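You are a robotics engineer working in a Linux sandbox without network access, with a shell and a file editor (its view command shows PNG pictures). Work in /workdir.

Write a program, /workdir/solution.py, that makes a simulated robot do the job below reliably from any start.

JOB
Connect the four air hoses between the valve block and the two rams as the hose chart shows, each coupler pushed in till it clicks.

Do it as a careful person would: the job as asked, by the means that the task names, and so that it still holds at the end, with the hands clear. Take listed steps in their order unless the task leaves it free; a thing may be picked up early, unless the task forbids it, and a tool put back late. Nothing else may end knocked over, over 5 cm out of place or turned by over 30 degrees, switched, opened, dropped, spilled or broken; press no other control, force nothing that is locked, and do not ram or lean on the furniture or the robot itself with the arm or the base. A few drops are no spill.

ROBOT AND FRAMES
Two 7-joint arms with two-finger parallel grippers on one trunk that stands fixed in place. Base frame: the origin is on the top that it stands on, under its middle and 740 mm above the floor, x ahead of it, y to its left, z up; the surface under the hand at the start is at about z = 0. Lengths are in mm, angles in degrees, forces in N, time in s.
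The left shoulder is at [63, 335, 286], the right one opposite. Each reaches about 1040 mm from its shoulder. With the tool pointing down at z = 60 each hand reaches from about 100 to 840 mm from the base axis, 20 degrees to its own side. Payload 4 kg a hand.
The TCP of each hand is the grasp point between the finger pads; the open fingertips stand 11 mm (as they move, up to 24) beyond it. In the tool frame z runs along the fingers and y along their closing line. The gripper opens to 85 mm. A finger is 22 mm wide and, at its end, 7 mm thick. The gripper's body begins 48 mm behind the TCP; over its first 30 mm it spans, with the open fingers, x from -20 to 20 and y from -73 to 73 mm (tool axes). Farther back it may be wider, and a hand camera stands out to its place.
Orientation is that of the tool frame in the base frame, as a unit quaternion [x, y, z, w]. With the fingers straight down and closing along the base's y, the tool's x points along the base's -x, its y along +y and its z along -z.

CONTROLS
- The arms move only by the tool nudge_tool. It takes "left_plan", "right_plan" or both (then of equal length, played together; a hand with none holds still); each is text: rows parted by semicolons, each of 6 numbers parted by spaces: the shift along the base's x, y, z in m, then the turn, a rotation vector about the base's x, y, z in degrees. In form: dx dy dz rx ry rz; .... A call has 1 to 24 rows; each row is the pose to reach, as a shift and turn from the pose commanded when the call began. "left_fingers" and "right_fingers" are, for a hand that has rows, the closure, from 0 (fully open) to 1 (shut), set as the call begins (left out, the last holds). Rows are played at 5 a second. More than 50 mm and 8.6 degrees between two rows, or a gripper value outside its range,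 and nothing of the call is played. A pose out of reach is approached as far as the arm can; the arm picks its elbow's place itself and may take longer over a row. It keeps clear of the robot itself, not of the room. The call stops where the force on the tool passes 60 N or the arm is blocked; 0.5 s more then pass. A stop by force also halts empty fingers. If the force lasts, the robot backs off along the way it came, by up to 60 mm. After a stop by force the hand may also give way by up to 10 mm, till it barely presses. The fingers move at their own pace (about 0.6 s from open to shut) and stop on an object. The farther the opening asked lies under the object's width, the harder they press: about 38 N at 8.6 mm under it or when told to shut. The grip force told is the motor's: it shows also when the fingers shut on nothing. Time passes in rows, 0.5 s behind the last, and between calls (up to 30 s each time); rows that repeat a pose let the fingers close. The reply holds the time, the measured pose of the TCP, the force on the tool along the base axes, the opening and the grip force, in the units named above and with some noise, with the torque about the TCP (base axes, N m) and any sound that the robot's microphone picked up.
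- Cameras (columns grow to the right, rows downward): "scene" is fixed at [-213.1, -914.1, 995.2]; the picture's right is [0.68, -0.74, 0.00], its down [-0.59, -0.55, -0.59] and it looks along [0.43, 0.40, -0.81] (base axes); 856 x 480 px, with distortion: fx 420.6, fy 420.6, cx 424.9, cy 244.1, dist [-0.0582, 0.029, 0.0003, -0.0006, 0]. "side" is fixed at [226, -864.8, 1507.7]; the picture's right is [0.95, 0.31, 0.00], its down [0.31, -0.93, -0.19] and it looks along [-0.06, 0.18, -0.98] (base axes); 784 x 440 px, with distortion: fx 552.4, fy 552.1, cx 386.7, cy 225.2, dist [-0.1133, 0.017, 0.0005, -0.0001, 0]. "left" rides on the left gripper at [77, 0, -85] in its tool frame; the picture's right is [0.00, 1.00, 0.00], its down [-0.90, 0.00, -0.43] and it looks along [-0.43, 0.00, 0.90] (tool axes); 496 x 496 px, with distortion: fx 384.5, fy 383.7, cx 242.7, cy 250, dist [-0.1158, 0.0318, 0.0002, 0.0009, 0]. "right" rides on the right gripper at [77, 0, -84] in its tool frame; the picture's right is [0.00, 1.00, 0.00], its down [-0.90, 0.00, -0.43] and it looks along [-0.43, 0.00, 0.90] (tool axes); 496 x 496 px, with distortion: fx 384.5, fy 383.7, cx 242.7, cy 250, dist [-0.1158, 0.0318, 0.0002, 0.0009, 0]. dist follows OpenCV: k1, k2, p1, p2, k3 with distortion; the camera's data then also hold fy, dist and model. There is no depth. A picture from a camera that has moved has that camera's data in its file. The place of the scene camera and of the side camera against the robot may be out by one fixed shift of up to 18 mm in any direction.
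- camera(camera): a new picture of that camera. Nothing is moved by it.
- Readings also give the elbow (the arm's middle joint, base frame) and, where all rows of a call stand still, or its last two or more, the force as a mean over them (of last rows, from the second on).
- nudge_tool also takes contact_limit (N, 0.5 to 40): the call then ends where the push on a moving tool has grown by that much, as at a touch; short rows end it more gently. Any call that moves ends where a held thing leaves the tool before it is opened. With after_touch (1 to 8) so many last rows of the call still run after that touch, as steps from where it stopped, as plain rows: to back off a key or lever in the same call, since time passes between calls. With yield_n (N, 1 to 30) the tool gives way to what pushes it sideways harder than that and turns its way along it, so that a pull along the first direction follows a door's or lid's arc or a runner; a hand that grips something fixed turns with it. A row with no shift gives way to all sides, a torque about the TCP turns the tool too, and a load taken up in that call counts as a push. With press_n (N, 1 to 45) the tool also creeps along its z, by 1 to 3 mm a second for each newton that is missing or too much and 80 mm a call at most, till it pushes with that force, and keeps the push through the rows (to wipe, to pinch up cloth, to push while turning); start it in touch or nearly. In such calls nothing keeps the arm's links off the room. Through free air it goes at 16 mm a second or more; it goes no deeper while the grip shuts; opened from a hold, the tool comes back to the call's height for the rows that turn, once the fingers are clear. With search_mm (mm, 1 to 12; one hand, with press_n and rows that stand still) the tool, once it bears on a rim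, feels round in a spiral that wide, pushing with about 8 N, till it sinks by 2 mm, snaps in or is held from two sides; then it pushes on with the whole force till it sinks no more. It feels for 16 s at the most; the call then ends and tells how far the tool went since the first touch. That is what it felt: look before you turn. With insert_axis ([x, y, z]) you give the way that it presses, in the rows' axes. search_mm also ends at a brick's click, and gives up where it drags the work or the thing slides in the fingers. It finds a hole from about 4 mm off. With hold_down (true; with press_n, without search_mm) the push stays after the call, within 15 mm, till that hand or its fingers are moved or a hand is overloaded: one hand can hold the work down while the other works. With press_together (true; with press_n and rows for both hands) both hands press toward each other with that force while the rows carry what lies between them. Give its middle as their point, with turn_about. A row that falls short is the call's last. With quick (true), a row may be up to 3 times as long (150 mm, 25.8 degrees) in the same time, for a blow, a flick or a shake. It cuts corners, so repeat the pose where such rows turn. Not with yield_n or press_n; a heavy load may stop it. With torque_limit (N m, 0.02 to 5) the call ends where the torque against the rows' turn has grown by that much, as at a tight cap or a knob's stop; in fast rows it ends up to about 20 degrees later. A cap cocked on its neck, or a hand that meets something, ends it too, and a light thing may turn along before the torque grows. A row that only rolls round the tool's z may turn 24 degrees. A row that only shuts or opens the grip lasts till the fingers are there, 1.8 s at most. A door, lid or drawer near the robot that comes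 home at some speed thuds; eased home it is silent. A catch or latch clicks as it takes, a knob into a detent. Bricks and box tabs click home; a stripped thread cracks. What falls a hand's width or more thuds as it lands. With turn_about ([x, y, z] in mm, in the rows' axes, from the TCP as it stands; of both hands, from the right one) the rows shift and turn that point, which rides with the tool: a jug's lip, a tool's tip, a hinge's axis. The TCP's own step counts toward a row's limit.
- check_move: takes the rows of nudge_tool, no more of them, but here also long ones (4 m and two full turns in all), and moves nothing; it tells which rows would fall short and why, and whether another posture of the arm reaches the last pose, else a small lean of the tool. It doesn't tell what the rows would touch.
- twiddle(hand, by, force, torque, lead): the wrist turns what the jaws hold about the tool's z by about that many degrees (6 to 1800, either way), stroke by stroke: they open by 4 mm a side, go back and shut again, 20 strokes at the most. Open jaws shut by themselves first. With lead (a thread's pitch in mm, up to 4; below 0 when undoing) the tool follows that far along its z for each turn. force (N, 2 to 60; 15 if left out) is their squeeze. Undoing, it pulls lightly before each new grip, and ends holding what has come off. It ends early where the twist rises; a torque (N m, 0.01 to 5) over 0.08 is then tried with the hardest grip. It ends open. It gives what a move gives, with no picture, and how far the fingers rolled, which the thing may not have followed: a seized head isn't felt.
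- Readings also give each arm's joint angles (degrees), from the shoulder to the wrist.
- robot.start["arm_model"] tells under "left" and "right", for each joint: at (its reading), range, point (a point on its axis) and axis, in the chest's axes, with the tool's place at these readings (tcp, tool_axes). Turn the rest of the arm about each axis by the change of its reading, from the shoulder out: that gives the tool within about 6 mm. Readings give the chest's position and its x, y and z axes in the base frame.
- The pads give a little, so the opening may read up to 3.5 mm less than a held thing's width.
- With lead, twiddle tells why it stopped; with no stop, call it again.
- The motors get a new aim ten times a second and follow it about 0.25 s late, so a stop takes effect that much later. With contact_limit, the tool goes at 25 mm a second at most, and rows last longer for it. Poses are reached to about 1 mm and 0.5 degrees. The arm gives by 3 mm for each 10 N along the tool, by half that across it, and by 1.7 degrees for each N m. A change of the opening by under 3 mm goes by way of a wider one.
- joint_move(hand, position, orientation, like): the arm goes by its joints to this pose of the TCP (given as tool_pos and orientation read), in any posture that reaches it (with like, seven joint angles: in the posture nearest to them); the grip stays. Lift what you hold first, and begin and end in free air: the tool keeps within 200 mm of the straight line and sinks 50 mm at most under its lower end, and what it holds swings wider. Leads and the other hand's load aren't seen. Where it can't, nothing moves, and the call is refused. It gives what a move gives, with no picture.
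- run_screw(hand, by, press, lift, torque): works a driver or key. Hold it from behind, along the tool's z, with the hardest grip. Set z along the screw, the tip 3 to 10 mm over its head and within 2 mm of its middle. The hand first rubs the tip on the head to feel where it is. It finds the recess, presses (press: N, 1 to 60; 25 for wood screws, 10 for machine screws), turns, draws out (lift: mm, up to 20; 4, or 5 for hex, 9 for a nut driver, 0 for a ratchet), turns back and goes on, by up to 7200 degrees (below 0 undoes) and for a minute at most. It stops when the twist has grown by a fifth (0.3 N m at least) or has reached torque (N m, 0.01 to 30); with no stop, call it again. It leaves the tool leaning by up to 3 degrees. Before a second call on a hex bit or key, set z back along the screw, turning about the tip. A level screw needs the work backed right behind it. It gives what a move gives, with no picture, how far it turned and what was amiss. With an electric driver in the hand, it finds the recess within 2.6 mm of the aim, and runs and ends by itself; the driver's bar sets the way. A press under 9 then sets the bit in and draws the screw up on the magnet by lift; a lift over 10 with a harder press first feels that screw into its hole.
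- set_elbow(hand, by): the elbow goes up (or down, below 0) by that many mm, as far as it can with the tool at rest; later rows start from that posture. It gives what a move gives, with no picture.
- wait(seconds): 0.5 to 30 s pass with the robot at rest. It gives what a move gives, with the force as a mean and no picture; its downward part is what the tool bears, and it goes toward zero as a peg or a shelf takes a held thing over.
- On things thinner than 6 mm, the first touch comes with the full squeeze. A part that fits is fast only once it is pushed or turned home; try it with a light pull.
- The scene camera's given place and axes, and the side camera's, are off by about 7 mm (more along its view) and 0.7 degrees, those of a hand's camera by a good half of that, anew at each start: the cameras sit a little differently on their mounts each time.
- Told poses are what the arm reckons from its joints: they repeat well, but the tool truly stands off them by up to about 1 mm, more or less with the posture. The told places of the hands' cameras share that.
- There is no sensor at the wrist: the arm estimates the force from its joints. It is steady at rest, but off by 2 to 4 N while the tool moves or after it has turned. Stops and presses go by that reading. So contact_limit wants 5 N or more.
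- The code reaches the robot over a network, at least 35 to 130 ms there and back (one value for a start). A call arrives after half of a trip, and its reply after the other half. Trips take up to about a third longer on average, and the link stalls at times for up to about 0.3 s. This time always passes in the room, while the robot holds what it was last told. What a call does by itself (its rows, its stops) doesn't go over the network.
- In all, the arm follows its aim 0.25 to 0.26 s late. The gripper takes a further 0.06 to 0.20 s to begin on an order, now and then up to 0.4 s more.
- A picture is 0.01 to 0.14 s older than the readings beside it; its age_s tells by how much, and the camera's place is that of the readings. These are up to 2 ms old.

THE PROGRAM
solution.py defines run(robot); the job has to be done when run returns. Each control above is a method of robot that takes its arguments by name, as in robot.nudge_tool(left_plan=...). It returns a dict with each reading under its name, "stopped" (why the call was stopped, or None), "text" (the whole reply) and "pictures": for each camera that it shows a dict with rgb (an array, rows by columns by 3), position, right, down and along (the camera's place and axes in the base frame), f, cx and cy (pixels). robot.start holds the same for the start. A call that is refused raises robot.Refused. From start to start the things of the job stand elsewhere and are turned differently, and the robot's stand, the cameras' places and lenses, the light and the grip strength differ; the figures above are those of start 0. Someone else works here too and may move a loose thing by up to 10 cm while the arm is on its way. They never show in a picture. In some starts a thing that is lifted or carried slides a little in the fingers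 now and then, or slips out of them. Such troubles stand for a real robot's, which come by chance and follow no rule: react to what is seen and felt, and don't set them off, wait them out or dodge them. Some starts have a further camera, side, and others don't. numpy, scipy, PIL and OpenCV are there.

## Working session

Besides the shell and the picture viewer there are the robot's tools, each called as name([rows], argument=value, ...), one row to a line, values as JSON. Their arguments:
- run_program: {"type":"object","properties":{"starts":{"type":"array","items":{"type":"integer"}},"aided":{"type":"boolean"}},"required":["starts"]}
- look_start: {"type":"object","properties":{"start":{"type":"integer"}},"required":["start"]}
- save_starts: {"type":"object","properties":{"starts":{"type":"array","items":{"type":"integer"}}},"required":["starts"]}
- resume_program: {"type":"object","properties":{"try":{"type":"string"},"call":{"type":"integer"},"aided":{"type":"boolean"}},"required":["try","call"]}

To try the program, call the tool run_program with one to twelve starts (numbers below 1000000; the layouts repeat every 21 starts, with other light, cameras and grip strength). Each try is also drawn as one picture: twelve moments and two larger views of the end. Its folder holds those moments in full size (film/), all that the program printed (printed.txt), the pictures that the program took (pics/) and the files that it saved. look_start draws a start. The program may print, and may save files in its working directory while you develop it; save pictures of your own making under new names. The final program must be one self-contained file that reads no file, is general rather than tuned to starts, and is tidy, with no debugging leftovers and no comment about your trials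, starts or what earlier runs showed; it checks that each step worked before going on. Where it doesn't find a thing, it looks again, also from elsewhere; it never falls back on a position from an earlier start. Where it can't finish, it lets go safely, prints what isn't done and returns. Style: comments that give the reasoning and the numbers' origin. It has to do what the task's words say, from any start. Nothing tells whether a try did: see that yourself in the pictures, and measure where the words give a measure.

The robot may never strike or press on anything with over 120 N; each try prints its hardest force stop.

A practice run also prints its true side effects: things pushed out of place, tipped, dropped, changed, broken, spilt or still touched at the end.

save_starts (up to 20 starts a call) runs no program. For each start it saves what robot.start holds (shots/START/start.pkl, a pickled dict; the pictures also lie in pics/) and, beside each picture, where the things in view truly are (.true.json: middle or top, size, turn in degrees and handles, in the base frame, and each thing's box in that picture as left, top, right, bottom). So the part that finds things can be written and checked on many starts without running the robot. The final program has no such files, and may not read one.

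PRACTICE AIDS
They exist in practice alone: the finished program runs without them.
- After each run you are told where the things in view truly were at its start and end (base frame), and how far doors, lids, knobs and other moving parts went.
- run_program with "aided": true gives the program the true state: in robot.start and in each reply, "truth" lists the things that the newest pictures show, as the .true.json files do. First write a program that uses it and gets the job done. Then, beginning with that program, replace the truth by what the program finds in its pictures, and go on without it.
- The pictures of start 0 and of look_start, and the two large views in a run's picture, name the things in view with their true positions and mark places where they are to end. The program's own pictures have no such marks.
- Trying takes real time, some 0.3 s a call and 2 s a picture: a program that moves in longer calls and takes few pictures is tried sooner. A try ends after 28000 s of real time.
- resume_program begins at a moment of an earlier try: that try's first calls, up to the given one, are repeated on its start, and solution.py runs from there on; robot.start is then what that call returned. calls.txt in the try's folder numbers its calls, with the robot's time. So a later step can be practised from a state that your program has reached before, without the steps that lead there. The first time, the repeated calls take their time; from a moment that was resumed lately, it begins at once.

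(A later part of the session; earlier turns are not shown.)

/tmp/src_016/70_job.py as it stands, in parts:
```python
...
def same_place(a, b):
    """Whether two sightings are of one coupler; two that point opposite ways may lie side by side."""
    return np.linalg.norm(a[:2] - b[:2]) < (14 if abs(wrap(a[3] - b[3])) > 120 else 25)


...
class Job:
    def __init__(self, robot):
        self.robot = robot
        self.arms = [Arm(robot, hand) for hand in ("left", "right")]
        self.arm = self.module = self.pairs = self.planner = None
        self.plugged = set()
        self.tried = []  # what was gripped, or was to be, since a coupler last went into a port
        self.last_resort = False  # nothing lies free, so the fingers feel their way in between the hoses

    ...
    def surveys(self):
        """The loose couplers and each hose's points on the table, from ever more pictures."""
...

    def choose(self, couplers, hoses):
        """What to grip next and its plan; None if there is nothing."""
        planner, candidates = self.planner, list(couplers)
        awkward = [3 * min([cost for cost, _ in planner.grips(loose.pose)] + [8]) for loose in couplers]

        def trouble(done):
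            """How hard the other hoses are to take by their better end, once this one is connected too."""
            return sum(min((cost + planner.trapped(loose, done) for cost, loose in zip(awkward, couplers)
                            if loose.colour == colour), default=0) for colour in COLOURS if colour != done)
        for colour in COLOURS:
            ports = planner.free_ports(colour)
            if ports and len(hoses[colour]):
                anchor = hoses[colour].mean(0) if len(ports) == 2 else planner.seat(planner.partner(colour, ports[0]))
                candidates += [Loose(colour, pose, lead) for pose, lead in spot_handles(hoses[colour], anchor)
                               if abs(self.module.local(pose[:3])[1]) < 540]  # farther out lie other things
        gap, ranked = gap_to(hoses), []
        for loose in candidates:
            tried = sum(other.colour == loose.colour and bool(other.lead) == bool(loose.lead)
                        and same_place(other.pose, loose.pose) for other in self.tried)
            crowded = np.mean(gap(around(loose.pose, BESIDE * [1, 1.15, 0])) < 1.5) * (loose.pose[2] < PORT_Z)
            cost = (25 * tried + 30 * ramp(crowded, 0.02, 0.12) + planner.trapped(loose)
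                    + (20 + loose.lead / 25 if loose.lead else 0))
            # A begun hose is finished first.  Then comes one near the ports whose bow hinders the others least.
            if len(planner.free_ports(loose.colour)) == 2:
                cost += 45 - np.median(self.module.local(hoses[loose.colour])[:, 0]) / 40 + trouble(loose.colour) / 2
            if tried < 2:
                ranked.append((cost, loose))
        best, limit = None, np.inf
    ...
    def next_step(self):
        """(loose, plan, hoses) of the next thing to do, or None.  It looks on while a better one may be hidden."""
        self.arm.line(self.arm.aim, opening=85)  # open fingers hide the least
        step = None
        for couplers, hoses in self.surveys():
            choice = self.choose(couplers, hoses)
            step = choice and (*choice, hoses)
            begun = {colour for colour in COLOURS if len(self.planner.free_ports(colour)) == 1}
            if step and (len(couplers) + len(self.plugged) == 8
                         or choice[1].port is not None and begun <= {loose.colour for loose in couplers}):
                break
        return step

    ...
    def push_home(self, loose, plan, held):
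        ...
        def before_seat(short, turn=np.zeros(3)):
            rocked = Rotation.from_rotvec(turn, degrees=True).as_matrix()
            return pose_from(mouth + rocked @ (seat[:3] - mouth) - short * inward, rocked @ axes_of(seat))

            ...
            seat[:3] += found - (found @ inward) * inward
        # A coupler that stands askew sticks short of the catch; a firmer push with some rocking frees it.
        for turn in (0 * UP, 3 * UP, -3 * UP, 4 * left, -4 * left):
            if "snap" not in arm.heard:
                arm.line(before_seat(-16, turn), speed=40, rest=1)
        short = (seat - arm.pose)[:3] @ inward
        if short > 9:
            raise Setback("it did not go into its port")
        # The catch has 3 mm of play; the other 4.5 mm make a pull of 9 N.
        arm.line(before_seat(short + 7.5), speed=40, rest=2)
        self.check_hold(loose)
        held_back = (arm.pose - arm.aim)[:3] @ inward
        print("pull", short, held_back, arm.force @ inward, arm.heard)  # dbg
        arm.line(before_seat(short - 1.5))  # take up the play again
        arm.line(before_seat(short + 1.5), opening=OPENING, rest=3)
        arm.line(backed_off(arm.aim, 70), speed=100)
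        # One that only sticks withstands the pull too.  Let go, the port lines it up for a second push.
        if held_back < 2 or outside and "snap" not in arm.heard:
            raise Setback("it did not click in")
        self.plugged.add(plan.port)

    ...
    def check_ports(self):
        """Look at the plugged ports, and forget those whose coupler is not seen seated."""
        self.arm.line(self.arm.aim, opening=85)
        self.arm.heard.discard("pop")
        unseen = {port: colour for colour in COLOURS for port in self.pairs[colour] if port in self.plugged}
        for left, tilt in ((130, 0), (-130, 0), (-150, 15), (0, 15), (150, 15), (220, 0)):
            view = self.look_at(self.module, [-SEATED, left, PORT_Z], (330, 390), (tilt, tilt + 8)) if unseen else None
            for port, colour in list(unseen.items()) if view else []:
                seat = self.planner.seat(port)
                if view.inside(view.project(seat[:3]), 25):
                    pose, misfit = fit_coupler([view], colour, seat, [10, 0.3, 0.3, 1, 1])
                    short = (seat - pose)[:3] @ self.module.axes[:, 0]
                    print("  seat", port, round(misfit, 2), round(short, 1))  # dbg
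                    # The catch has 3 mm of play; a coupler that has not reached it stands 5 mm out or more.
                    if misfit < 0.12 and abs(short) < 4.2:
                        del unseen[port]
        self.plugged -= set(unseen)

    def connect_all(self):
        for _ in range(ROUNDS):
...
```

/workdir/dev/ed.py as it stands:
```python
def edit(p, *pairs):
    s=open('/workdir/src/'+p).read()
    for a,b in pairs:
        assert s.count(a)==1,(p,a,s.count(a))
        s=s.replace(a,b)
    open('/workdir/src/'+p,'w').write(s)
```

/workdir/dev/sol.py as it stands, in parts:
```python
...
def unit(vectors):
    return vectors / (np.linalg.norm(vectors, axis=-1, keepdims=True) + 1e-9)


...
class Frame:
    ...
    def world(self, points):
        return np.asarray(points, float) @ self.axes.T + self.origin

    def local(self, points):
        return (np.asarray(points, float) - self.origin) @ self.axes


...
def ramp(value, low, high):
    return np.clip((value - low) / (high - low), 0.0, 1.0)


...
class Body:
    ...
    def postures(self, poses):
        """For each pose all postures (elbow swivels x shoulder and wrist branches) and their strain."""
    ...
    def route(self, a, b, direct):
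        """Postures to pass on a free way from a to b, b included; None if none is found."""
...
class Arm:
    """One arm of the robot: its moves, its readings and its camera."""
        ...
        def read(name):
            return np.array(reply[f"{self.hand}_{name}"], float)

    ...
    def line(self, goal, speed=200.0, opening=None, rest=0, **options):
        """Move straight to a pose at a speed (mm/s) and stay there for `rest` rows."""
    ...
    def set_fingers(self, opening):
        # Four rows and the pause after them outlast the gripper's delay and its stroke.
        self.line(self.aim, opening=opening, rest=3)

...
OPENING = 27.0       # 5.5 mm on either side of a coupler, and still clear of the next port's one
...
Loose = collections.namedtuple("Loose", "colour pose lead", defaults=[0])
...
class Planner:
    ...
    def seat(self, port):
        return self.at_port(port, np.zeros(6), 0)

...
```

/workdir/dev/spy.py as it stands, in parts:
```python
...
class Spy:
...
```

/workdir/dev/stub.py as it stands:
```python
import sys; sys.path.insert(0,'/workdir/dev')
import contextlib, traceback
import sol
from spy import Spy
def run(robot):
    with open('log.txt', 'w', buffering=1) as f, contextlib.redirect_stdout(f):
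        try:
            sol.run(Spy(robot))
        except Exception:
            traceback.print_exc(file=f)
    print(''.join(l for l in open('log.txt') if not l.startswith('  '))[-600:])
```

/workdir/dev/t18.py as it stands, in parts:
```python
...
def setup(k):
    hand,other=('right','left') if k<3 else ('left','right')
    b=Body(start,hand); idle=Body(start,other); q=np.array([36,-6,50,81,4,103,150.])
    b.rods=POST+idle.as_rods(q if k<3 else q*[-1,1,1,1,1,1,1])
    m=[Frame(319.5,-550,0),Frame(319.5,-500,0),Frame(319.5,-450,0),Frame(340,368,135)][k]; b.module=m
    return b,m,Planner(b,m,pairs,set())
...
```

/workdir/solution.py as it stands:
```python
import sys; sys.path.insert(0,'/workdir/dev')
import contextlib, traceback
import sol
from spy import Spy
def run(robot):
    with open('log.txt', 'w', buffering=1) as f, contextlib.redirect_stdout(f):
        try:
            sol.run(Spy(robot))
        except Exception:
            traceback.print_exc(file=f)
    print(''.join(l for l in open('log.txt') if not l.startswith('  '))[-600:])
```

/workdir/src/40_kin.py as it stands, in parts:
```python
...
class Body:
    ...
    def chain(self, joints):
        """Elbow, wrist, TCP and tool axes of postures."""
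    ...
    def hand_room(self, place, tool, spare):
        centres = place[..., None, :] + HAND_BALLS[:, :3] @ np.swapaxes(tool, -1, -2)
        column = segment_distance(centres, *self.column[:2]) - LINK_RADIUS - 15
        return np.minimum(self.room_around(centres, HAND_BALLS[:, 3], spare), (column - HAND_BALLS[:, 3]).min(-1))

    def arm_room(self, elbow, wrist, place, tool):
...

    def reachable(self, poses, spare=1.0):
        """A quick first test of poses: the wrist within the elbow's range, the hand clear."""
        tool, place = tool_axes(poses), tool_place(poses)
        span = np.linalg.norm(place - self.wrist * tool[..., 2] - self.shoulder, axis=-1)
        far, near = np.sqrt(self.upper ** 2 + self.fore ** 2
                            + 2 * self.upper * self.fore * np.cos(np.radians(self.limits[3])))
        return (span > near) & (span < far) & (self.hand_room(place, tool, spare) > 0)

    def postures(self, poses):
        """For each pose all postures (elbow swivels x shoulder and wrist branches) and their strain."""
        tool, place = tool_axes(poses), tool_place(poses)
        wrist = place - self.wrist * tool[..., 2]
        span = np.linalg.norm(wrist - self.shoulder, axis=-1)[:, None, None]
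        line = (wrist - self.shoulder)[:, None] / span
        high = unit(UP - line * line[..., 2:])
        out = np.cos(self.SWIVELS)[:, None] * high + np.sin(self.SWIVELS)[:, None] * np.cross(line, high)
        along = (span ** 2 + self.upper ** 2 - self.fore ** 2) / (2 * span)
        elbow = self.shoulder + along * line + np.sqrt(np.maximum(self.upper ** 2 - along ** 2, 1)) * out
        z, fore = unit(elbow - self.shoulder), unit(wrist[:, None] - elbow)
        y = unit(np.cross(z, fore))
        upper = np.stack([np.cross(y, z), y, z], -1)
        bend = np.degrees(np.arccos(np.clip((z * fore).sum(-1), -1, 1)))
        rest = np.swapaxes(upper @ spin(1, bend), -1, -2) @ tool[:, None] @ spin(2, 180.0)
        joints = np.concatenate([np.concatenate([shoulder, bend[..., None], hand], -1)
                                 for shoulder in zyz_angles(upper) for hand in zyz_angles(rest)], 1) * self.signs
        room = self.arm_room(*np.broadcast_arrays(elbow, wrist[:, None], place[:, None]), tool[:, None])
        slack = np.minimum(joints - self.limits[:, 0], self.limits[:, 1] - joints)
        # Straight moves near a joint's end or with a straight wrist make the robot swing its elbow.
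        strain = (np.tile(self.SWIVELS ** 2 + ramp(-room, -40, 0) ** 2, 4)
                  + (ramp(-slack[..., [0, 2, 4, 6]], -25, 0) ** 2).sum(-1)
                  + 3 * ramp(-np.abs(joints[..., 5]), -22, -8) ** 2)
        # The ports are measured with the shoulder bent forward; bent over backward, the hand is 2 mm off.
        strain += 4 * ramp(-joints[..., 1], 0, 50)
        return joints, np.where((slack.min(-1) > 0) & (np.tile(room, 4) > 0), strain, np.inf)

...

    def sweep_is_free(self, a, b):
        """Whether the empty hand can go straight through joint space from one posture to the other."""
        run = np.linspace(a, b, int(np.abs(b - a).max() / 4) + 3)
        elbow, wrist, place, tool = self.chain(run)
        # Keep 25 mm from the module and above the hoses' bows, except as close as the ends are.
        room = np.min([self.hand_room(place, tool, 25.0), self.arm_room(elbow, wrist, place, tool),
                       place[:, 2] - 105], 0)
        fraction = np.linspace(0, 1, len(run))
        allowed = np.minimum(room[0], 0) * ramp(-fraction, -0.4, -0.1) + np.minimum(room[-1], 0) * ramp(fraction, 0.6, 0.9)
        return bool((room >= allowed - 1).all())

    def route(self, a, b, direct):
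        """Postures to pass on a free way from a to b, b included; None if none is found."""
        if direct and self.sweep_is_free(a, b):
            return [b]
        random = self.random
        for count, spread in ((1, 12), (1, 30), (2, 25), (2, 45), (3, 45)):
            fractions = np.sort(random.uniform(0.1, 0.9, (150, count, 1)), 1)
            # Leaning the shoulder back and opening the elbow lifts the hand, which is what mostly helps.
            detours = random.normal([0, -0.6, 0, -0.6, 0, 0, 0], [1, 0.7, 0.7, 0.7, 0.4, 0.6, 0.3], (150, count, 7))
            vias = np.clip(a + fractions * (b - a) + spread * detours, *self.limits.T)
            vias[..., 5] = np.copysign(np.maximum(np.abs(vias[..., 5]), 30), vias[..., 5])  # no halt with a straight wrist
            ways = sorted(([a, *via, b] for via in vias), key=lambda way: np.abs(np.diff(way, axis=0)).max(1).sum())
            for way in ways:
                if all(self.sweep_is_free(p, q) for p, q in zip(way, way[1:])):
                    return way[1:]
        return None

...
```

```bash
cd /workdir && cp -r src /tmp/src_017 && python3 - <<'EOF'
import sys; sys.path.insert(0,'dev')
from ed import edit
edit('40_kin.py',
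('''    def sweep_is_free(self, a, b):
        """Whether the empty hand can go straight through joint space from one posture to the other."""
        run = np.linspace(a, b, int(np.abs(b - a).max() / 4) + 3)
        elbow, wrist, place, tool = self.chain(run)
        # Keep 25 mm from the module and above the hoses' bows, except as close as the ends are.
        room = np.min([self.hand_room(place, tool, 25.0), self.arm_room(elbow, wrist, place, tool),
                       place[:, 2] - 105], 0)
        fraction = np.linspace(0, 1, len(run))
        allowed = np.minimum(room[0], 0) * ramp(-fraction, -0.4, -0.1) + np.minimum(room[-1], 0) * ramp(fraction, 0.6, 0.9)
        return bool((room >= allowed - 1).all())
''','''    def way_is_free(self, way):
        """Whether the empty hand can go straight through joint space from each posture to the next."""
        for leg, (a, b) in enumerate(zip(way, way[1:])):
            fraction = np.linspace(0, 1, int(np.abs(b - a).max() / 4) + 3)
            elbow, wrist, place, tool = self.chain(a + fraction[:, None] * (b - a))
            # Keep 25 mm from the module and above the hoses' bows, except as close as start and goal are.
            room = np.min([self.hand_room(place, tool, 25.0), self.arm_room(elbow, wrist, place, tool),
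                           place[:, 2] - 105], 0)
            excused = ((leg == 0) * min(room[0], 0) * ramp(-fraction, -0.4, -0.1)
                       + (leg == len(way) - 2) * min(room[-1], 0) * ramp(fraction, 0.6, 0.9))
            if (room < excused - 1).any():
                return False
        return True
'''),
('''        if direct and self.sweep_is_free(a, b):''','''        if direct and self.way_is_free([a, b]):'''),
('''            for way in ways:
                if all(self.sweep_is_free(p, q) for p, q in zip(way, way[1:])):
                    return way[1:]
''','''            for way in filter(self.way_is_free, ways):
                return way[1:]
'''),
('''        strain = (np.tile(self.SWIVELS ** 2 + ramp(-room, -40, 0) ** 2, 4)
''','''        strain = (np.tile(self.SWIVELS ** 2 + ramp(-room, -40, 0) ** 2 + 8 * self.brushes_chart(z), 4)
'''),
('''    def reachable(self, poses, spare=1.0):''','''    def brushes_chart(self, upper):
        """How likely (0 to 1) the upper arm touches the chart when it points these ways.

        A column in the chart's row stands about 90 mm from the sheet's edge, and the link bulges
        by 77 mm at the shoulder: it touches once it points within 60 degrees of the chart's stand.
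        """
        if self.module is None or self.module.local(self.shoulder)[0] < 0:
            return 0.0
        return ramp(upper @ unit(self.module.world([250, 0, 245]) - self.shoulder), 0.4, 0.6)

    def reachable(self, poses, spare=1.0):'''),
)
edit('70_job.py',
('''        self.last_resort = False  #''','''        self.doubtful = []  # couplers that were left in a port whose catch may not have taken
        self.last_resort = False  #'''),
('''    def choose(self, couplers, hoses):''','''    def times_tried(self, loose):
        return sum(other.colour == loose.colour and bool(other.lead) == bool(loose.lead)
                   and same_place(other.pose, loose.pose) for other in self.tried)

    def choose(self, couplers, hoses):'''),
('''            tried = sum(other.colour == loose.colour and bool(other.lead) == bool(loose.lead)
                        and same_place(other.pose, loose.pose) for other in self.tried)
''','''            tried = self.times_tried(loose)
'''),
('''        step = None
        for couplers, hoses in self.surveys():''','''        while self.doubtful:  # these come first, before a pull on the hose can draw them out
            loose = self.doubtful.pop()
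            plan = self.times_tried(loose) < 2 and self.planner.plan(loose, {}, self.arm.joints)
            if plan:
                return loose, plan, {}
        step = None
        for couplers, hoses in self.surveys():'''),
('''        # The catch has 3 mm of play; the other 4.5 mm make a pull of 9 N.
        arm.line(before_seat(short + 7.5), speed=40, rest=2)''','''        # The catch has 3 to 5 mm of play; the rest makes a pull of 10 to 14 N.
        arm.line(before_seat(short + 10), speed=40, rest=2)'''),
('''        arm.line(before_seat(short - 1.5))  # take up the play again
        arm.line(before_seat(short + 1.5), opening=OPENING, rest=3)''','''        arm.line(before_seat(short - 7), speed=60, rest=1)  # take up the play again
        arm.line(before_seat(short + 0.5), opening=OPENING, rest=3)'''),
('''        if held_back < 2 or outside and "snap" not in arm.heard:
''','''        if held_back < 3 or outside and "snap" not in arm.heard:
            self.doubtful.append(Loose(loose.colour, self.planner.seat(plan.port)))
'''),
('''        self.plugged -= set(unseen)
''','''        self.plugged -= set(unseen)
        self.doubtful += [Loose(colour, self.planner.seat(port)) for port, colour in unseen.items()]
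'''),
)
EOF
sh dev/build.sh; cat dev/t21.py; grep -n -i 'blocked' runs/017_start53/log.txt | cut -c1-250
```

```text
"""Replay the postures at which pictures were taken, and see how the posture choice behaves."""
import sys,re,time; sys.path.insert(0,'/workdir/dev')
import numpy as np, sol
from sol import *
from t18 import setup
def looks(run):
    out=[];last=None
    for l in open(f'/workdir/runs/{run}/log.txt'):
        m=re.search(r'q=\[([^\]]*)\]',l)
        if m and l.startswith('  #') and ' r t=' in l: last=np.array(m.group(1).split(),float)
        if 'camera right' in l and last is not None: out.append(last)
    return out
if __name__=='__main__':
 for sol.BACK,sol.DIST in ((3,40),(6,40),(3,80),(6,80),(10,60)):
  print(sol.BACK,sol.DIST)
  for run,k in (('015_start16',0),('015_start11',1),('015_start2',1),('015_start9',2)):
    b,m,P=setup(k); qs=looks(run); q=qs[0]; n=0; travel=0; flips=0; vias=0; top=0; none=0; neg=0
    for g in qs[1:]:
        pose=pose_of(*b.chain(g)[2:]); r=b.plan([pose],q)
        if r is None: continue
        goal=r.postures[0]; way=b.route(q,goal); n+=1
        if way is None: none+=1; way=[goal]
        pts=[q,*way]; travel+=np.abs(np.diff(pts,axis=0)).max(1).sum(); vias+=len(way)>1
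        z=max(b.chain(np.linspace(a,c,8))[2][:,2].max() for a,c in zip(pts,pts[1:])); top+=z>700
        flips+=abs(goal[2])>100; neg+=goal[1]<-20; q=goal
    print(run,'n',n,'travel/move',round(travel/n),'|q3|>100',flips,'q2<-20',neg,'vias',vias,'none',none,'high',top,' logged: ',sum(abs(g[2])>100 for g in qs),sum(g[1]<-20 for g in qs))
288:  #234 joint r t=609 real=1.0/1113 p=[ 735.5 -406.1  471.1] F=[ 1.7 -0.6 -0.7] w=85.7 q=[ 22  20  53  96  85 -41  70] dq=71 stopped (right hand): the arm was blocked (hand on something outside); the commanded pose is now the measured one stops so
289:green hose: a move was stopped (stopped (right hand): the arm was blocked (hand on something outside); the commanded pose is now the measured one)
```

```bash
cd /workdir && cat > dev/t24.py <<'EOF'
import sys,re,time,glob; sys.path.insert(0,'/workdir/dev')
import numpy as np, sol
from sol import *
from t18 import setup
tot=need=none=0; T=0
for run in sorted(glob.glob('runs/017_*')):
    L=open(run+'/log.txt').read().splitlines()
    mod=[l for l in L if l.startswith('[')][0]; o=np.array(re.findall(r'-?\d+\.?\d*',mod.split(']')[0]),float)
    k=3 if o[1]>0 else int(np.argmin(np.abs(np.array([-550,-500,-450])-o[1])))
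    b,m,P=setup(k); h='l' if k==3 else 'r'
    pairs_=[];prev=None;first=None
    for l in L:
        q=re.search(r'q=\[([^\]]*)\]',l)
        if q and l.startswith('  #') and f' {h} t=' in l:
            q=np.array(q.group(1).split(),float); w=float(re.search(r' w=(\S+)',l).group(1))
            if 'joint' in l and w>60:
                if first is None: first=prev
                last=q
            else: first=None
            prev=q
        elif 'camera' in l and first is not None:
            pairs_.append((first,last)); first=None
    n=0;no=[]
    for a,g in pairs_[2:]:
        tot+=1
        if not b.way_is_free([a,g]):
            t=time.time(); need+=1; n+=1; w=b.route(a,g,False); T=max(T,time.time()-t)
            if w is None: none+=1; no.append((a,g))
    print(run,len(pairs_),n,no)
print(tot,need,none,T)
EOF
python3 dev/t24.py
```

```text
runs/017_start42 48 4 []
runs/017_start43 48 5 []
runs/017_start47 48 5 []
runs/017_start48 51 1 []
runs/017_start49 53 6 []
runs/017_start52 49 4 []
runs/017_start53 51 4 []
runs/017_start54 49 0 []
runs/017_start57 58 2 []
runs/017_start60 48 3 []
runs/017_start61 51 3 []
runs/017_start62 48 2 []
578 39 0 0.5295257568359375
```

```bash
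cd /workdir && cat > dev/stub_fault.py <<'EOF'
import sys; sys.path.insert(0,'/workdir/dev')
import contextlib, traceback, zlib
import numpy as np
import sol
from spy import Spy
def run(robot):
    rng=np.random.default_rng(zlib.crc32(np.ascontiguousarray(robot.start['pictures']['scene']['rgb']).tobytes()))
    drops=set(rng.choice(9,2,replace=False).tolist()); count=[0]
    follow=sol.Arm.follow
    def faulty(arm,poses,postures):
        n=count[0]; count[0]+=1
        if n in drops and len(poses)>3:
            k=int(rng.integers(1,len(poses)-1))
            follow(arm,poses[:k+1],postures[:k+1])
            print(f'FAULT: dropped in carry {n} at {k}/{len(poses)} z={poses[k][2]:.0f}')
            arm.set_fingers(30); arm.set_fingers(0)
            follow(arm,poses[k:],postures[k:])
        else: follow(arm,poses,postures)
    sol.Arm.follow=faulty
    with open('log.txt', 'w', buffering=1) as f, contextlib.redirect_stdout(f):
        try:
            sol.run(Spy(robot))
        except Exception:
            traceback.print_exc(file=f)
    sol.Arm.follow=follow
    print(''.join(l[:90] for l in open('log.txt') if l.startswith(('FAULT','blue','green','orange','yellow','All','Not','Trace')) and 'connected to' not in l)[-900:])
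EOF
cp dev/stub.py solution.py
```

```text
(no output)
```

run_program(starts=[57,53,48,54], aided=true)

```text
start 57: the program ran to its end; ended at 1495 s after 601 calls; force stops 1, the hardest at 60 N; side effects: air blue hose b is still touched; picture: runs/019_start57/film.png
truly, at the start (base frame, mm): blue air hose middle [207.0, 62.0, 4.0]; blue coupler middle [64.0, -52.0, 8.0], turned 128.0 degrees; blue coupler middle [358.0, 168.0, 8.0], turned -54.0 degrees; orange air hose middle [631.0, 417.0, 7.0]; orange coupler middle [685.0, 238.0, 8.0], turned -155.0 degrees; orange coupler middle [661.0, 600.0, 8.0], turned -20.0 degrees; green air hose middle [539.0, 314.0, 4.0]; green coupler middle [441.0, 124.0, 8.0], turned 153.0 degrees; green coupler middle [642.0, 501.0, 8.0], turned -24.0 degrees; yellow air hose middle [233.0, 173.0, 4.0]; yellow coupler middle [119.0, 17.0, 8.0], turned 143.0 degrees; yellow coupler middle [357.0, 322.0, 8.0], turned -39.0 degrees; hose chart middle [251.0, 562.0, 183.0], turned 46.0 degrees
truly, at the end (base frame, mm): blue air hose middle [354.0, 129.0, 50.0]; blue coupler middle [305.0, -38.0, 8.0], turned 150.0 degrees; blue coupler middle [323.0, 289.0, 100.0], turned 43.0 degrees; orange air hose middle [464.0, 339.0, 36.0]; orange coupler middle [331.0, 344.0, 40.0], turned -139.0 degrees; orange coupler middle [452.0, 465.0, 40.0], turned 38.0 degrees; green air hose middle [361.0, 81.0, 17.0]; green coupler middle [183.0, 196.0, 40.0], turned 47.0 degrees; green coupler middle [545.0, -25.0, -1.0], turned -104.0 degrees; yellow air hose middle [494.0, 312.0, 35.0]; yellow coupler middle [506.0, 397.0, 15.0], turned -56.0 degrees; yellow coupler middle [397.0, 405.0, 39.0],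 turned 11.0 degrees; hose chart middle [236.0, 582.0, 183.0], turned 40.0 degrees
. 128. 128. 128. 128. 128.  55.  55.  55.  55.   0.   0.   0.   0.] top 407.0
held [ 0.  0.  0. -0. -0.  0.] -> [-2.1  0.   0.1 -0.1  3.4  0. ] 0.031214674158376494
pull 0.02242627171265814 -0.13791773327206827 -0.21104928342626628 {'thud', 'pop'}
blue hose: it did not click in
measured [642.3 256.    8.   17.4  -0.    0. ] guess [643.5 258.1   8.   16.9   0.    0. ]
taken 0 2 0 [ 0.  0.  0. -0. -0.  0.] way yaws [-118. -118. -118. -118. -118.  -55.  -55.  -55.  -55.  -55.    0.    0.    0.    0.] top 407.0
Traceback (most recent call last):
RuntimeError: dev guard: too many calls or too long

start 53: the program ran to its end; ended at 1622 s after 594 calls; force stops 0; side effects: none; picture: runs/019_start53/film.png
truly, at the start (base frame, mm): blue air hose middle [302.0, -353.0, 4.0]; blue coupler middle [292.0, -170.0, 8.0], turned 1.0 degrees; blue coupler middle [305.0, -537.0, 8.0], turned -178.0 degrees; orange air hose middle [288.0, -632.0, 4.0]; orange coupler middle [286.0, -439.0, 8.0], turned -4.0 degrees; orange coupler middle [289.0, -826.0, 8.0], turned -179.0 degrees; green air hose middle [188.0, -732.0, 4.0]; green coupler middle [241.0, -525.0, 8.0], turned -15.0 degrees; green coupler middle [122.0, -936.0, 8.0], turned 163.0 degrees; yellow air hose middle [172.0, -335.0, 4.0]; yellow coupler middle [168.0, -142.0, 8.0], turned 0.0 degrees; yellow coupler middle [164.0, -528.0, 8.0], turned 179.0 degrees; hose chart middle [518.0, -533.0, 183.0], turned -82.0 degrees; star cookie middle [435.0, 125.0, 14.0], turned -60.0 degrees; star cookie middle [325.0, 110.0, 14.0], turned 9.0 degrees
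truly, at the end (base frame, mm): blue air hose middle [175.0, -502.0, 22.0]; blue coupler middle [306.0, -432.0, 39.0], turned 77.0 degrees; blue coupler middle [204.0, -632.0, 10.0], turned 35.0 degrees; orange air hose middle [212.0, -571.0, 27.0]; orange coupler middle [309.0, -648.0, 40.0], turned 82.0 degrees; orange coupler middle [309.0, -478.0, 40.0], turned -93.0 degrees; green air hose middle [174.0, -593.0, 16.0]; green coupler middle [307.0, -522.0, 39.0], turned 93.0 degrees; green coupler middle [247.0, -716.0, 9.0], turned 74.0 degrees; yellow air hose middle [172.0, -624.0, 14.0]; yellow coupler middle [116.0, -445.0, 8.0], turned 3.0 degrees; yellow coupler middle [303.0, -732.0, 38.0], turned -114.0 degrees; hose chart middle [518.0, -533.0, 183.0], turned -82.0 degrees
 0.    0.    0.] top 407.0
blue hose: a move was stopped (stopped (right hand): the held thing left the tool; the commanded pose is now the measured one)
measured [ 122.7 -688.8    8.   269.    -0.     0. ] guess [ 121.1 -686.1    8.   269.1    0.     0. ]
taken 0 2 9 [ 0.  0.  0. -0. -0.  0.] way yaws [-91. -91. -91. -91. -91.  55.  55.  55.  55.  55.   0.   0.   0.   0.] top 407.0
blue hose: a move was stopped (stopped (right hand): the held thing left the tool; the commanded pose is now the measured one)
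Traceback (most recent call last):
RuntimeError: dev guard: too many calls or too long

start 48: the program ran to its end; ended at 1290 s after 626 calls; force stops 0; side effects: none; picture: runs/019_start48/film.png
truly, at the start (base frame, mm): blue air hose middle [344.0, 144.0, 7.0]; blue coupler middle [181.0, 61.0, 8.0], turned 119.0 degrees; blue coupler middle [519.0, 194.0, 8.0], turned -77.0 degrees; orange air hose middle [520.0, 475.0, 4.0]; orange coupler middle [373.0, 349.0, 8.0], turned 130.0 degrees; orange coupler middle [675.0, 592.0, 8.0], turned -52.0 degrees; green air hose middle [593.0, 449.0, 4.0]; green coupler middle [418.0, 327.0, 8.0], turned 124.0 degrees; green coupler middle [777.0, 558.0, 8.0], turned -58.0 degrees; yellow air hose middle [348.0, 109.0, 4.0]; yellow coupler middle [225.0, -42.0, 8.0], turned 138.0 degrees; yellow coupler middle [476.0, 254.0, 8.0], turned -41.0 degrees; hose chart middle [258.0, 567.0, 183.0], turned 43.0 degrees
truly, at the end (base frame, mm): blue air hose middle [408.0, 246.0, 15.0]; blue coupler middle [246.0, 252.0, 39.0], turned -144.0 degrees; blue coupler middle [553.0, 343.0, 8.0], turned 148.0 degrees; orange air hose middle [514.0, 483.0, 4.0]; orange coupler middle [357.0, 369.0, 8.0], turned 125.0 degrees; orange coupler middle [675.0, 590.0, 8.0], turned -54.0 degrees; green air hose middle [323.0, 219.0, 30.0]; green coupler middle [363.0, 376.0, 39.0], turned -133.0 degrees; green coupler middle [183.0, 196.0, 40.0], turned -135.0 degrees; yellow air hose middle [523.0, 396.0, 29.0]; yellow coupler middle [511.0, 523.0, 40.0], turned 44.0 degrees; yellow coupler middle [395.0, 408.0, 40.0], turned 41.0 degrees; hose chart middle [258.0, 567.0, 183.0], turned 43.0 degrees
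   -1.4  -0.  -14.    0. ] -> [ -1.4   0.   -1.7  -0.1 -15.7   0. ] 0.039417260043141694
pull -0.4811766357204555 7.043252540091642 10.74833370225351 {'thud', 'snap'}
green hose: connected to dose ram A
measured [401.  403.5  11.4 137.   -8.1   0. ] guess [400.5 402.1  40.  135.   -0.    0. ]
taken 64 5 0 [ -1.9   0.   -0.2  -0.  -14.    0. ] way yaws [-0.  2.  2.  2.  1.  0.  0.  0.  0.] top 124.40003398416339
yellow hose: another hose lies in the fingers' way
Not done: blue hose to dose ram B, blue hose to valve 1, orange hose to valve 2, orange hose to nozzle ram A, yellow hose to valve 4.

start 54: the program ran to its end; ended at 1240 s after 584 calls; force stops 0; side effects: none; picture: runs/019_start54/film.png
truly, at the start (base frame, mm): blue air hose middle [377.0, 112.0, 4.0]; blue coupler middle [262.0, -31.0, 8.0], turned 140.0 degrees; blue coupler middle [502.0, 247.0, 8.0], turned -42.0 degrees; orange air hose middle [565.0, 504.0, 4.0]; orange coupler middle [445.0, 352.0, 8.0], turned 141.0 degrees; orange coupler middle [695.0, 648.0, 8.0], turned -41.0 degrees; green air hose middle [513.0, 347.0, 4.0]; green coupler middle [398.0, 166.0, 8.0], turned 147.0 degrees; green coupler middle [638.0, 519.0, 8.0], turned -35.0 degrees; yellow air hose middle [243.0, 228.0, 4.0]; yellow coupler middle [122.0, 77.0, 8.0], turned 140.0 degrees; yellow coupler middle [374.0, 370.0, 8.0], turned -42.0 degrees; hose chart middle [264.0, 576.0, 183.0], turned 37.0 degrees
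truly, at the end (base frame, mm): blue air hose middle [366.0, 159.0, 15.0]; blue coupler middle [312.0, 2.0, 15.0], turned -49.0 degrees; blue coupler middle [301.0, 311.0, 39.0], turned -132.0 degrees; orange air hose middle [364.0, 187.0, 20.0]; orange coupler middle [332.0, 342.0, 40.0], turned 46.0 degrees; orange coupler middle [249.0, 61.0, 8.0], turned 122.0 degrees; green air hose middle [301.0, 22.0, 14.0]; green coupler middle [183.0, 196.0, 40.0], turned 45.0 degrees; green coupler middle [409.0, -162.0, 1.0], turned -136.0 degrees; yellow air hose middle [520.0, 370.0, 15.0]; yellow coupler middle [511.0, 524.0, 40.0], turned 46.0 degrees; yellow coupler middle [384.0, 262.0, 8.0], turned -69.0 degrees; hose chart middle [264.0, 576.0, 183.0], turned 37.0 degrees
30. 130.] top 97.0
yellow hose: another hose lies in the fingers' way
measured [360.7 -16.8   8.  251.   -0.    0. ] guess [362.3 -15.    8.  251.3   0.    0. ]
taken 0 1 17 [ 0.  0.  0. -0. -0.  0.] way yaws [116. 116. 116. 116. 116.  55.  55.  55.  55.  55.   0.   0.   0.   0.] top 407.0
blue hose: a move was stopped (stopped (left hand): the held thing left the tool; the commanded pose is now the measured one)
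Not done: blue hose to dose ram B, blue hose to valve 1, green hose to dose ram A, green hose to valve 3, orange hose to valve 2, orange hose to nozzle ram A, yellow hose to valve 4.
```

```bash
cd /workdir; grep -v '^   ' runs/019_start53/log.txt | sed -n 28,110p | cut -c1-230
```

```text
  #26 camera right 1.5s
measured [ 164.5 -520.4    8.   268.9   -0.     0. ] guess [ 162.4 -522.2    8.   271.7    0.     0. ]
taken 0 7 0 [-0.  -0.  -2.   0.4  5.   5. ] way yaws [-88. -91. -91. -91. -91. -55. -55. -55. -55. -55.  -0.  -0.  -0.  -0.] top 407.0
  #27 nudge r t=99 real=3.5/168 p=[ 173.4 -529.7  111.5] F=[-1.3  1.4 -0.1] w=27.7 q=[  -1   37   84  136  -41   54 -157] dq=0  
  #28 nudge r t=100 real=2.1/170 p=[ 168.2 -524.4   46.6] F=[-1.5  1.1 -0.4] w=27.7 q=[ -12   44   68  142  -58   44 -143] dq=0  
  #29 nudge r t=101 real=1.5/172 p=[ 165.7 -522.    26.9] F=[ 0.7 -0.3  1.8] w=27.7 q=[ -16   46   64  143  -65   42 -138] dq=0  
  #30 nudge r t=103 real=2.3/174 p=[ 165.8 -521.9   26.8] F=[ 1.3 -0.8  2. ] w=16.0 q=[ -16   46   63  143  -66   41 -136] dq=0  
  #31 nudge r t=105 real=3.7/178 p=[ 173.2 -529.5  111.5] F=[ 0.9 -0.1  0. ] w=16.0 q=[  -1   36   83  137  -40   53 -158] dq=0  
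  #32 joint r t=107 real=7.2/185 p=[ 172.9 -530.1  231.5] F=[ 1.  -0.4 -0.2] w=16.0 q=[  11   42  118  124  -32   84 -151] dq=5  
  #33 joint r t=109 real=5.5/190 p=[ 171.3 -529.2  424.5] F=[ 0.  -0.8 -0.1] w=15.7 q=[  18   31  133   94  -22  112 -158] dq=5  
  #34 joint r t=111 real=4.1/194 p=[ 173.4 -536.6  424.2] F=[ 0.2 -0.8  1.1] w=15.7 q=[  36   21  130   93  -13  105 -142] dq=8  
  #35 joint r t=112 real=4.6/199 p=[ 113.7 -544.6  400.9] F=[ 2.2 -0.6  2.4] w=15.7 q=[  35   20  137   99  -10   99 -132] dq=8  
  #36 joint r t=117 real=11.3/210 p=[ 201.9 -670.4  241.5] F=[ 0.8 -0.1  2.9] w=15.7 q=[ -24   22   59  102  -17   72 -147] dq=2  
  #37 joint r t=120 real=7.3/218 p=[ 268.3 -731.4  118.7] F=[-0.4 -1.3  0.9] w=15.7 q=[ -45   34   22   99  -10   51 -111] dq=2  
  #38 camera right 2.8s
held [-0.  -0.  -2.   0.4  5.   5. ] -> [ 1.7 -0.  -1.4  0.3  7.3  0. ] 0.053877825710655185
  #39 nudge r t=121 real=4.1/225 p=[ 279.2 -732.1   58.4] F=[ 1.1 -0.9  3. ] w=15.7 q=[ -43   42   22  100  -11   45 -112] dq=0  
  #40 nudge r t=123 real=5.0/230 p=[ 302.9 -731.3   57.3] F=[-14.2  -0.3   0.7] w=15.7 q=[ -41   44   22   96  -12   48 -114] dq=0  heard: snap
  #41 nudge r t=125 real=4.5/234 p=[ 292.9 -731.4   57.4] F=[ 2.4 -0.9 -5.5] w=15.7 q=[ -42   43   22   98  -12   46 -113] dq=0  heard: pop
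pull -1.5360793114138922 0.13389302518865387 2.3999637970453285 {'pop', 'snap'}
  #42 nudge r t=126 real=3.2/237 p=[ 303.1 -731.2   57.5] F=[-9.6  0.8 -2.1] w=15.7 q=[ -41   44   23   96  -12   48 -114] dq=0  heard: snap
  #43 nudge r t=128 real=3.1/241 p=[ 302.4 -731.9   59. ] F=[ 1.  -0.5 -0.8] w=26.9 q=[ -41   43   22   97  -12   47 -113] dq=0  
  #44 nudge r t=129 real=1.4/242 p=[ 311.5 -731.8  128.1] F=[ 0.2 -1.1 -1.3] w=26.9 q=[ -39   37   24   92   -9   57 -116] dq=0  
yellow hose: it did not click in
  #45 nudge r t=130 real=1.1/243 p=[ 311.4 -731.6  127.7] F=[-0.2 -0.8 -0.8] w=85.1 q=[ -39   37   24   92   -9   57 -116] dq=0  
  #46 nudge r t=131 real=0.9/244 p=[ 311.4 -731.5  127.6] F=[-0.3  0.  -1. ] w=85.1 q=[ -39   37   24   92   -9   57 -116] dq=0  
  #47 joint r t=133 real=1.8/246 p=[ 345.4 -706.   176.9] F=[ 0.  -1.9 -0.9] w=85.1 q=[ -36   32   11   90   11   62 -110] dq=0  
  #48 camera right 2.3s
  #49 joint r t=135 real=1.8/250 p=[ 300.2 -731.9  142. ] F=[ 0.9 -0.2 -1.3] w=85.1 q=[ -51   32   12   97   -8   53 -113] dq=1  
  #50 camera right 1.4s
measured [ 300.2 -731.9   13.9   -1.2   -8.     0. ] guess [ 300.6 -731.7   40.     0.    -0.     0. ]
  #51 joint r t=140 real=4.5/259 p=[ 332.  -714.8  155.2] F=[ 0.7 -2.1 -1.5] w=85.1 q=[ -42   32   10   94    5   57 -104] dq=0  
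  #52 camera right 2.5s
  #53 joint r t=142 real=1.9/264 p=[ 291.  -731.8  116. ] F=[ 0.7  0.3 -2.4] w=85.1 q=[ -57   32   10  103  -15   44 -105] dq=1  
  #54 camera right 1.6s
measured [ 303.1 -731.2    4.2   -2.7   -8.3    0. ] guess [ 300.2 -731.9   13.9   -1.2   -8.     0. ]
taken 0 7 0 [ -2.9   0.   -2.9   1.2 -22.1  -4.9] way yaws [ -1.  -3.  -3.  -3.  -3. -55. -55. -55. -55. -55.  -1.  -1.  -1.  -1.] top 427.0
  #55 nudge r t=146 real=3.2/271 p=[ 281.4 -739.1  106.5] F=[ 0.6 -0.9 -1.7] w=27.2 q=[-68  34   4 102 -24  46 -94] dq=0  
  #56 nudge r t=147 real=1.1/272 p=[ 296.7 -734.1   43.5] F=[ 0.  -0.7  0. ] w=27.2 q=[-68  41   2 104 -27  37 -91] dq=0  
  #57 nudge r t=149 real=2.5/275 p=[ 300.2 -733.3   26.6] F=[-1.9  0.3  5.7] w=27.2 q=[-67  43   2 105 -28  34 -91] dq=0  
  #58 nudge r t=150 real=4.7/279 p=[ 301.  -730.1   26. ] F=[-2.   4.4  4.2] w=17.6 q=[-68  43   2 105 -28  34 -90] dq=0  
yellow hose: it is not in the fingers
  #59 nudge r t=152 real=3.7/283 p=[ 301.2 -729.7   26.3] F=[0.1 0.4 1.3] w=27.2 q=[-68  43   2 105 -29  35 -90] dq=0  
  #60 nudge r t=154 real=1.9/285 p=[ 284.  -738.3   91.7] F=[-0.2  0.  -1.2] w=26.9 q=[-68  36   5 102 -26  44 -92] dq=0  
  #61 nudge r t=155 real=1.3/286 p=[ 284.  -738.2   91.8] F=[ 0.1 -0.5 -0.9] w=85.1 q=[-68  36   5 102 -26  44 -92] dq=0  
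  #62 joint r t=159 real=4.0/290 p=[ 180.5 -829.6  417.5] F=[-0.5  0.4 -0.7] w=85.1 q=[ -63   34   12   42    9  109 -104] dq=4  
  #63 camera right 2.1s
  #64 joint r t=163 real=3.3/296 p=[ 180.2 -499.8  417.2] F=[ 0.2 -0.4  0. ] w=85.1 q=[ -39   -7    1   94   10  104 -139] dq=1  
  #65 camera right 1.4s
  #66 joint r t=178 real=13.2/311 p=[ 179.7 -169.5  417. ] F=[ 0.6 -1.3 -0.3] w=85.1 q=[ 35  -7  -2  95 -10 105 141] dq=3  
  #67 camera right 2.0s
  #68 joint r t=187 real=7.8/327 p=[437.3 -30.8 602.3] F=[-0.9  0.3 -1.6] w=85.1 q=[ 16  -3   1  78 -40  69 107] dq=6  
  #69 joint r t=190 real=2.8/330 p=[ 607.5 -233.2  927.7] F=[ 0.2 -0.8 -1.4] w=85.1 q=[  5   0  12  62 -71  33  74] dq=21  
  #70 joint r t=195 real=5.8/336 p=[ 227.2 -807.1 1077.6] F=[-1.7  0.7 -2.2] w=85.1 q=[ -64    8  -14   28 -131  -39    6] dq=2  
  #71 joint r t=197 real=2.3/338 p=[  316.1 -1033.9   544. ] F=[-0.5  1.5 -1.2] w=85.1 q=[ -74   36  -29   35 -141  -68  -14] dq=1  
  #72 joint r t=199 real=2.4/340 p=[ 288.6 -868.1  144.6] F=[-0.7  0.6 -0.5] w=85.1 q=[ -82   63  -40   43 -153  -96  -33] dq=1  
  #73 camera right 1.7s
  #74 joint r t=202 real=2.8/345 p=[ 287.5 -817.9  109.8] F=[ 0.3 -0.2 -1.6] w=85.1 q=[ -84   47  -34   83 -152  -59  -44] dq=1  
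  #75 camera right 2.9s
measured [ 289.3 -817.6    8.   272.7   -0.     0. ] guess [ 287.  -817.7    8.   272.2    0.     0. ]
taken 0 3 0 [ 0.  0.  0. -0. -0.  0.] way yaws [-88. -87. -87. -87. -87.  55.  55.  55.  55.  55.   0.   0.   0.   0.] top 427.0
  #76 nudge r t=206 real=3.0/353 p=[ 289.3 -817.2  109.8] F=[-1.2  1.7 -1.1] w=26.9 q=[ -83   47  -34   82 -152  -60  -44] dq=0  
  #77 nudge r t=207 real=1.2/354 p=[ 289.6 -817.5   44.6] F=[ 0.   1.7 -2. ] w=26.9 q=[ -82   52  -31   85 -149  -52  -46] dq=0  
  #78 nudge r t=208 real=1.9/356 p=[ 289.3 -817.9   25.4] F=[ 0.7 -0.2  1.4] w=26.9 q=[ -82   54  -30   86 -148  -49  -47] dq=0  
  #79 nudge r t=210 real=2.6/359 p=[ 289.3 -817.8   25. ] F=[ 0.1 -0.2  2. ] w=15.7 q=[ -82   54  -30   86 -148  -49  -47] dq=0  
  #80 nudge r t=212 real=4.0/363 p=[ 288.6 -817.7  110.3] F=[ 0.5 -0.9 -1.1] w=16.0 q=[ -83   47  -34   82 -152  -60  -44] dq=0  
  #81 joint r t=214 real=6.0/369 p=[ 236.8 -793.   288.5] F=[-0.4 -1.5 -1.3] w=16.0 q=[ -96   34  -48   74 -155  -82  -38] dq=2  
  #82 joint r t=216 real=6.8/376 p=[ 191.1 -766.7  444. ] F=[ 0.3 -1.7 -0.7] w=16.0 q=[-101   30  -58   54 -154 -108  -26] dq=2  
  #83 joint r t=223 real=17.3/393 p=[ 172.2 -673.4  443.6] F=[ 1.  -4.3  1.1] w=16.0 q=[-125   27  -91   72 -152 -106   97] dq=4  
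  #84 joint r t=224 real=4.0/397 p=[ 110.8 -668.2  422.4] F=[ 2.3 -4.1  1.9] w=16.0 q=[-141   27  -97   80 -152 -102  105] dq=5  
  #85 joint r t=227 real=6.9/404 p=[ 191.9 -552.1  259.4] F=[ 1.6 -5.2  2.1] w=16.0 q=[-135   31 -107  118 -149  -75   71] dq=5  
  #86 joint r t=230 real=8.5/412 p=[ 245.5 -495.9  157.2] F=[ 1.1 -3.6  1.5] w=16.0 q=[-104   22  -77  132 -150  -47   28] dq=4  
  #87 joint r t=232 real=5.9/418 p=[ 266.2 -476.9  116.7] F=[-0.2 -3.6  1.5] w=15.7 q=[ -84   25  -62  135 -144  -38   -5] dq=3  
  #88 camera right 1.8s
held [ 0.  0.  0. -0. -0.  0.] -> [ 0.3 -0.1  1.  -0.2  1.2  0. ] 0.034134388173675694
  #89 nudge r t=234 real=5.1/425 p=[ 278.5 -477.1   55.9] F=[ 0.  -2.5  2.3] w=15.7 q=[ -66   33  -44  137 -128  -29  -22] dq=0  
  #90 nudge r t=236 real=6.5/432 p=[ 301.7 -477.1   56.6] F=[-15.8  -3.2   5. ] w=15.7 q=[ -63   35  -44  133 -130  -33  -22] dq=0  heard: snap
  #91 nudge r t=238 real=4.3/436 p=[ 293.8 -477.2   55.9] F=[ 5.4 -0.8 -1.5] w=15.7 q=[ -64   34  -44  135 -128  -30  -22] dq=0  
pull -0.7824573046129071 2.541769477086487 5.399967816953249 {'snap'}
  #92 nudge r t=239 real=3.4/439 p=[ 301.5 -477.1   56.7] F=[-11.   -1.2   3.4] w=15.7 q=[ -63   35  -44  133 -130  -33  -21] dq=0  
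  #93 nudge r t=241 real=2.8/442 p=[ 301.  -476.6   55.9] F=[ 0.6 -0.6 -1.2] w=26.9 q=[ -63   34  -44  134 -129  -31  -22] dq=0  
  #94 nudge r t=242 real=1.5/444 p=[ 302.7 -476.6  126.2] F=[ 0.2 -0.4 -2.8] w=26.9 q=[ -76   27  -60  129 -145  -44   -8] dq=0  
orange hose: it did not click in
```

```bash
cd /workdir && for s in 57 53 48 54; do grep -h -B2 '^pull' runs/019_start$s/log.txt | grep -v '^--' | awk '/^pull/{printf "%.1f/%.1f/%.0f%s ", $2,$3,$4,(p~/pop/?"POP":"")} {p=$0} END {print ""}'; done | fold -w 200; grep -h 'pop' runs/01[2-7]*/log.txt | grep nudge | cut -c1-160 | head
```

```text
0.1/2.5/3 -0.5/-0.3/0POP -1.0/6.9/11 -1.2/1.8/2 2.2/8.8/16 -0.4/6.0/9 -0.0/2.2/5 -0.1/1.8/4 0.0/-0.1/-0 
-1.5/0.1/2POP -0.8/2.5/5 -1.0/2.2/4 -1.3/2.1/5 0.5/7.4/13 -0.1/8.9/14 -1.2/2.8/3 
-1.2/1.8/5 -0.7/1.8/2 0.4/2.1/2 -0.3/2.4/2 -1.5/7.0/8 -1.8/1.8/3 -1.5/2.6/2 0.2/8.6/15 -0.5/7.0/11 
-1.0/2.1/2 -1.0/2.0/3 -1.3/2.2/4 -2.5/7.6/8 -2.1/2.3/3 -2.0/1.4/3 
  #274 nudge r t=618 real=11.3/1032 p=[  93.4 -588.8   29.6] F=[ 0.   0.9 -0.7] w=5.2 q=[ -49   45   56  134  -58   48 -144] dq=0  heard: pop
  #45 nudge r t=153 real=6.0/362 p=[ 238.8 -478.6   56.9] F=[-2.  -0.7 -0.7] w=15.6 q=[ 116  -25  156  145 -140  -16    2] dq=0  right hand out of reach, approa
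  #90 nudge r t=217 real=4.9/521 p=[ 189.4 -568.7  209. ] F=[-0.3 -1.  -1.9] w=15.9 q=[  37  -26   79  128 -151  -58  -53] dq=0  heard: pop | stops so far: 1, t
```

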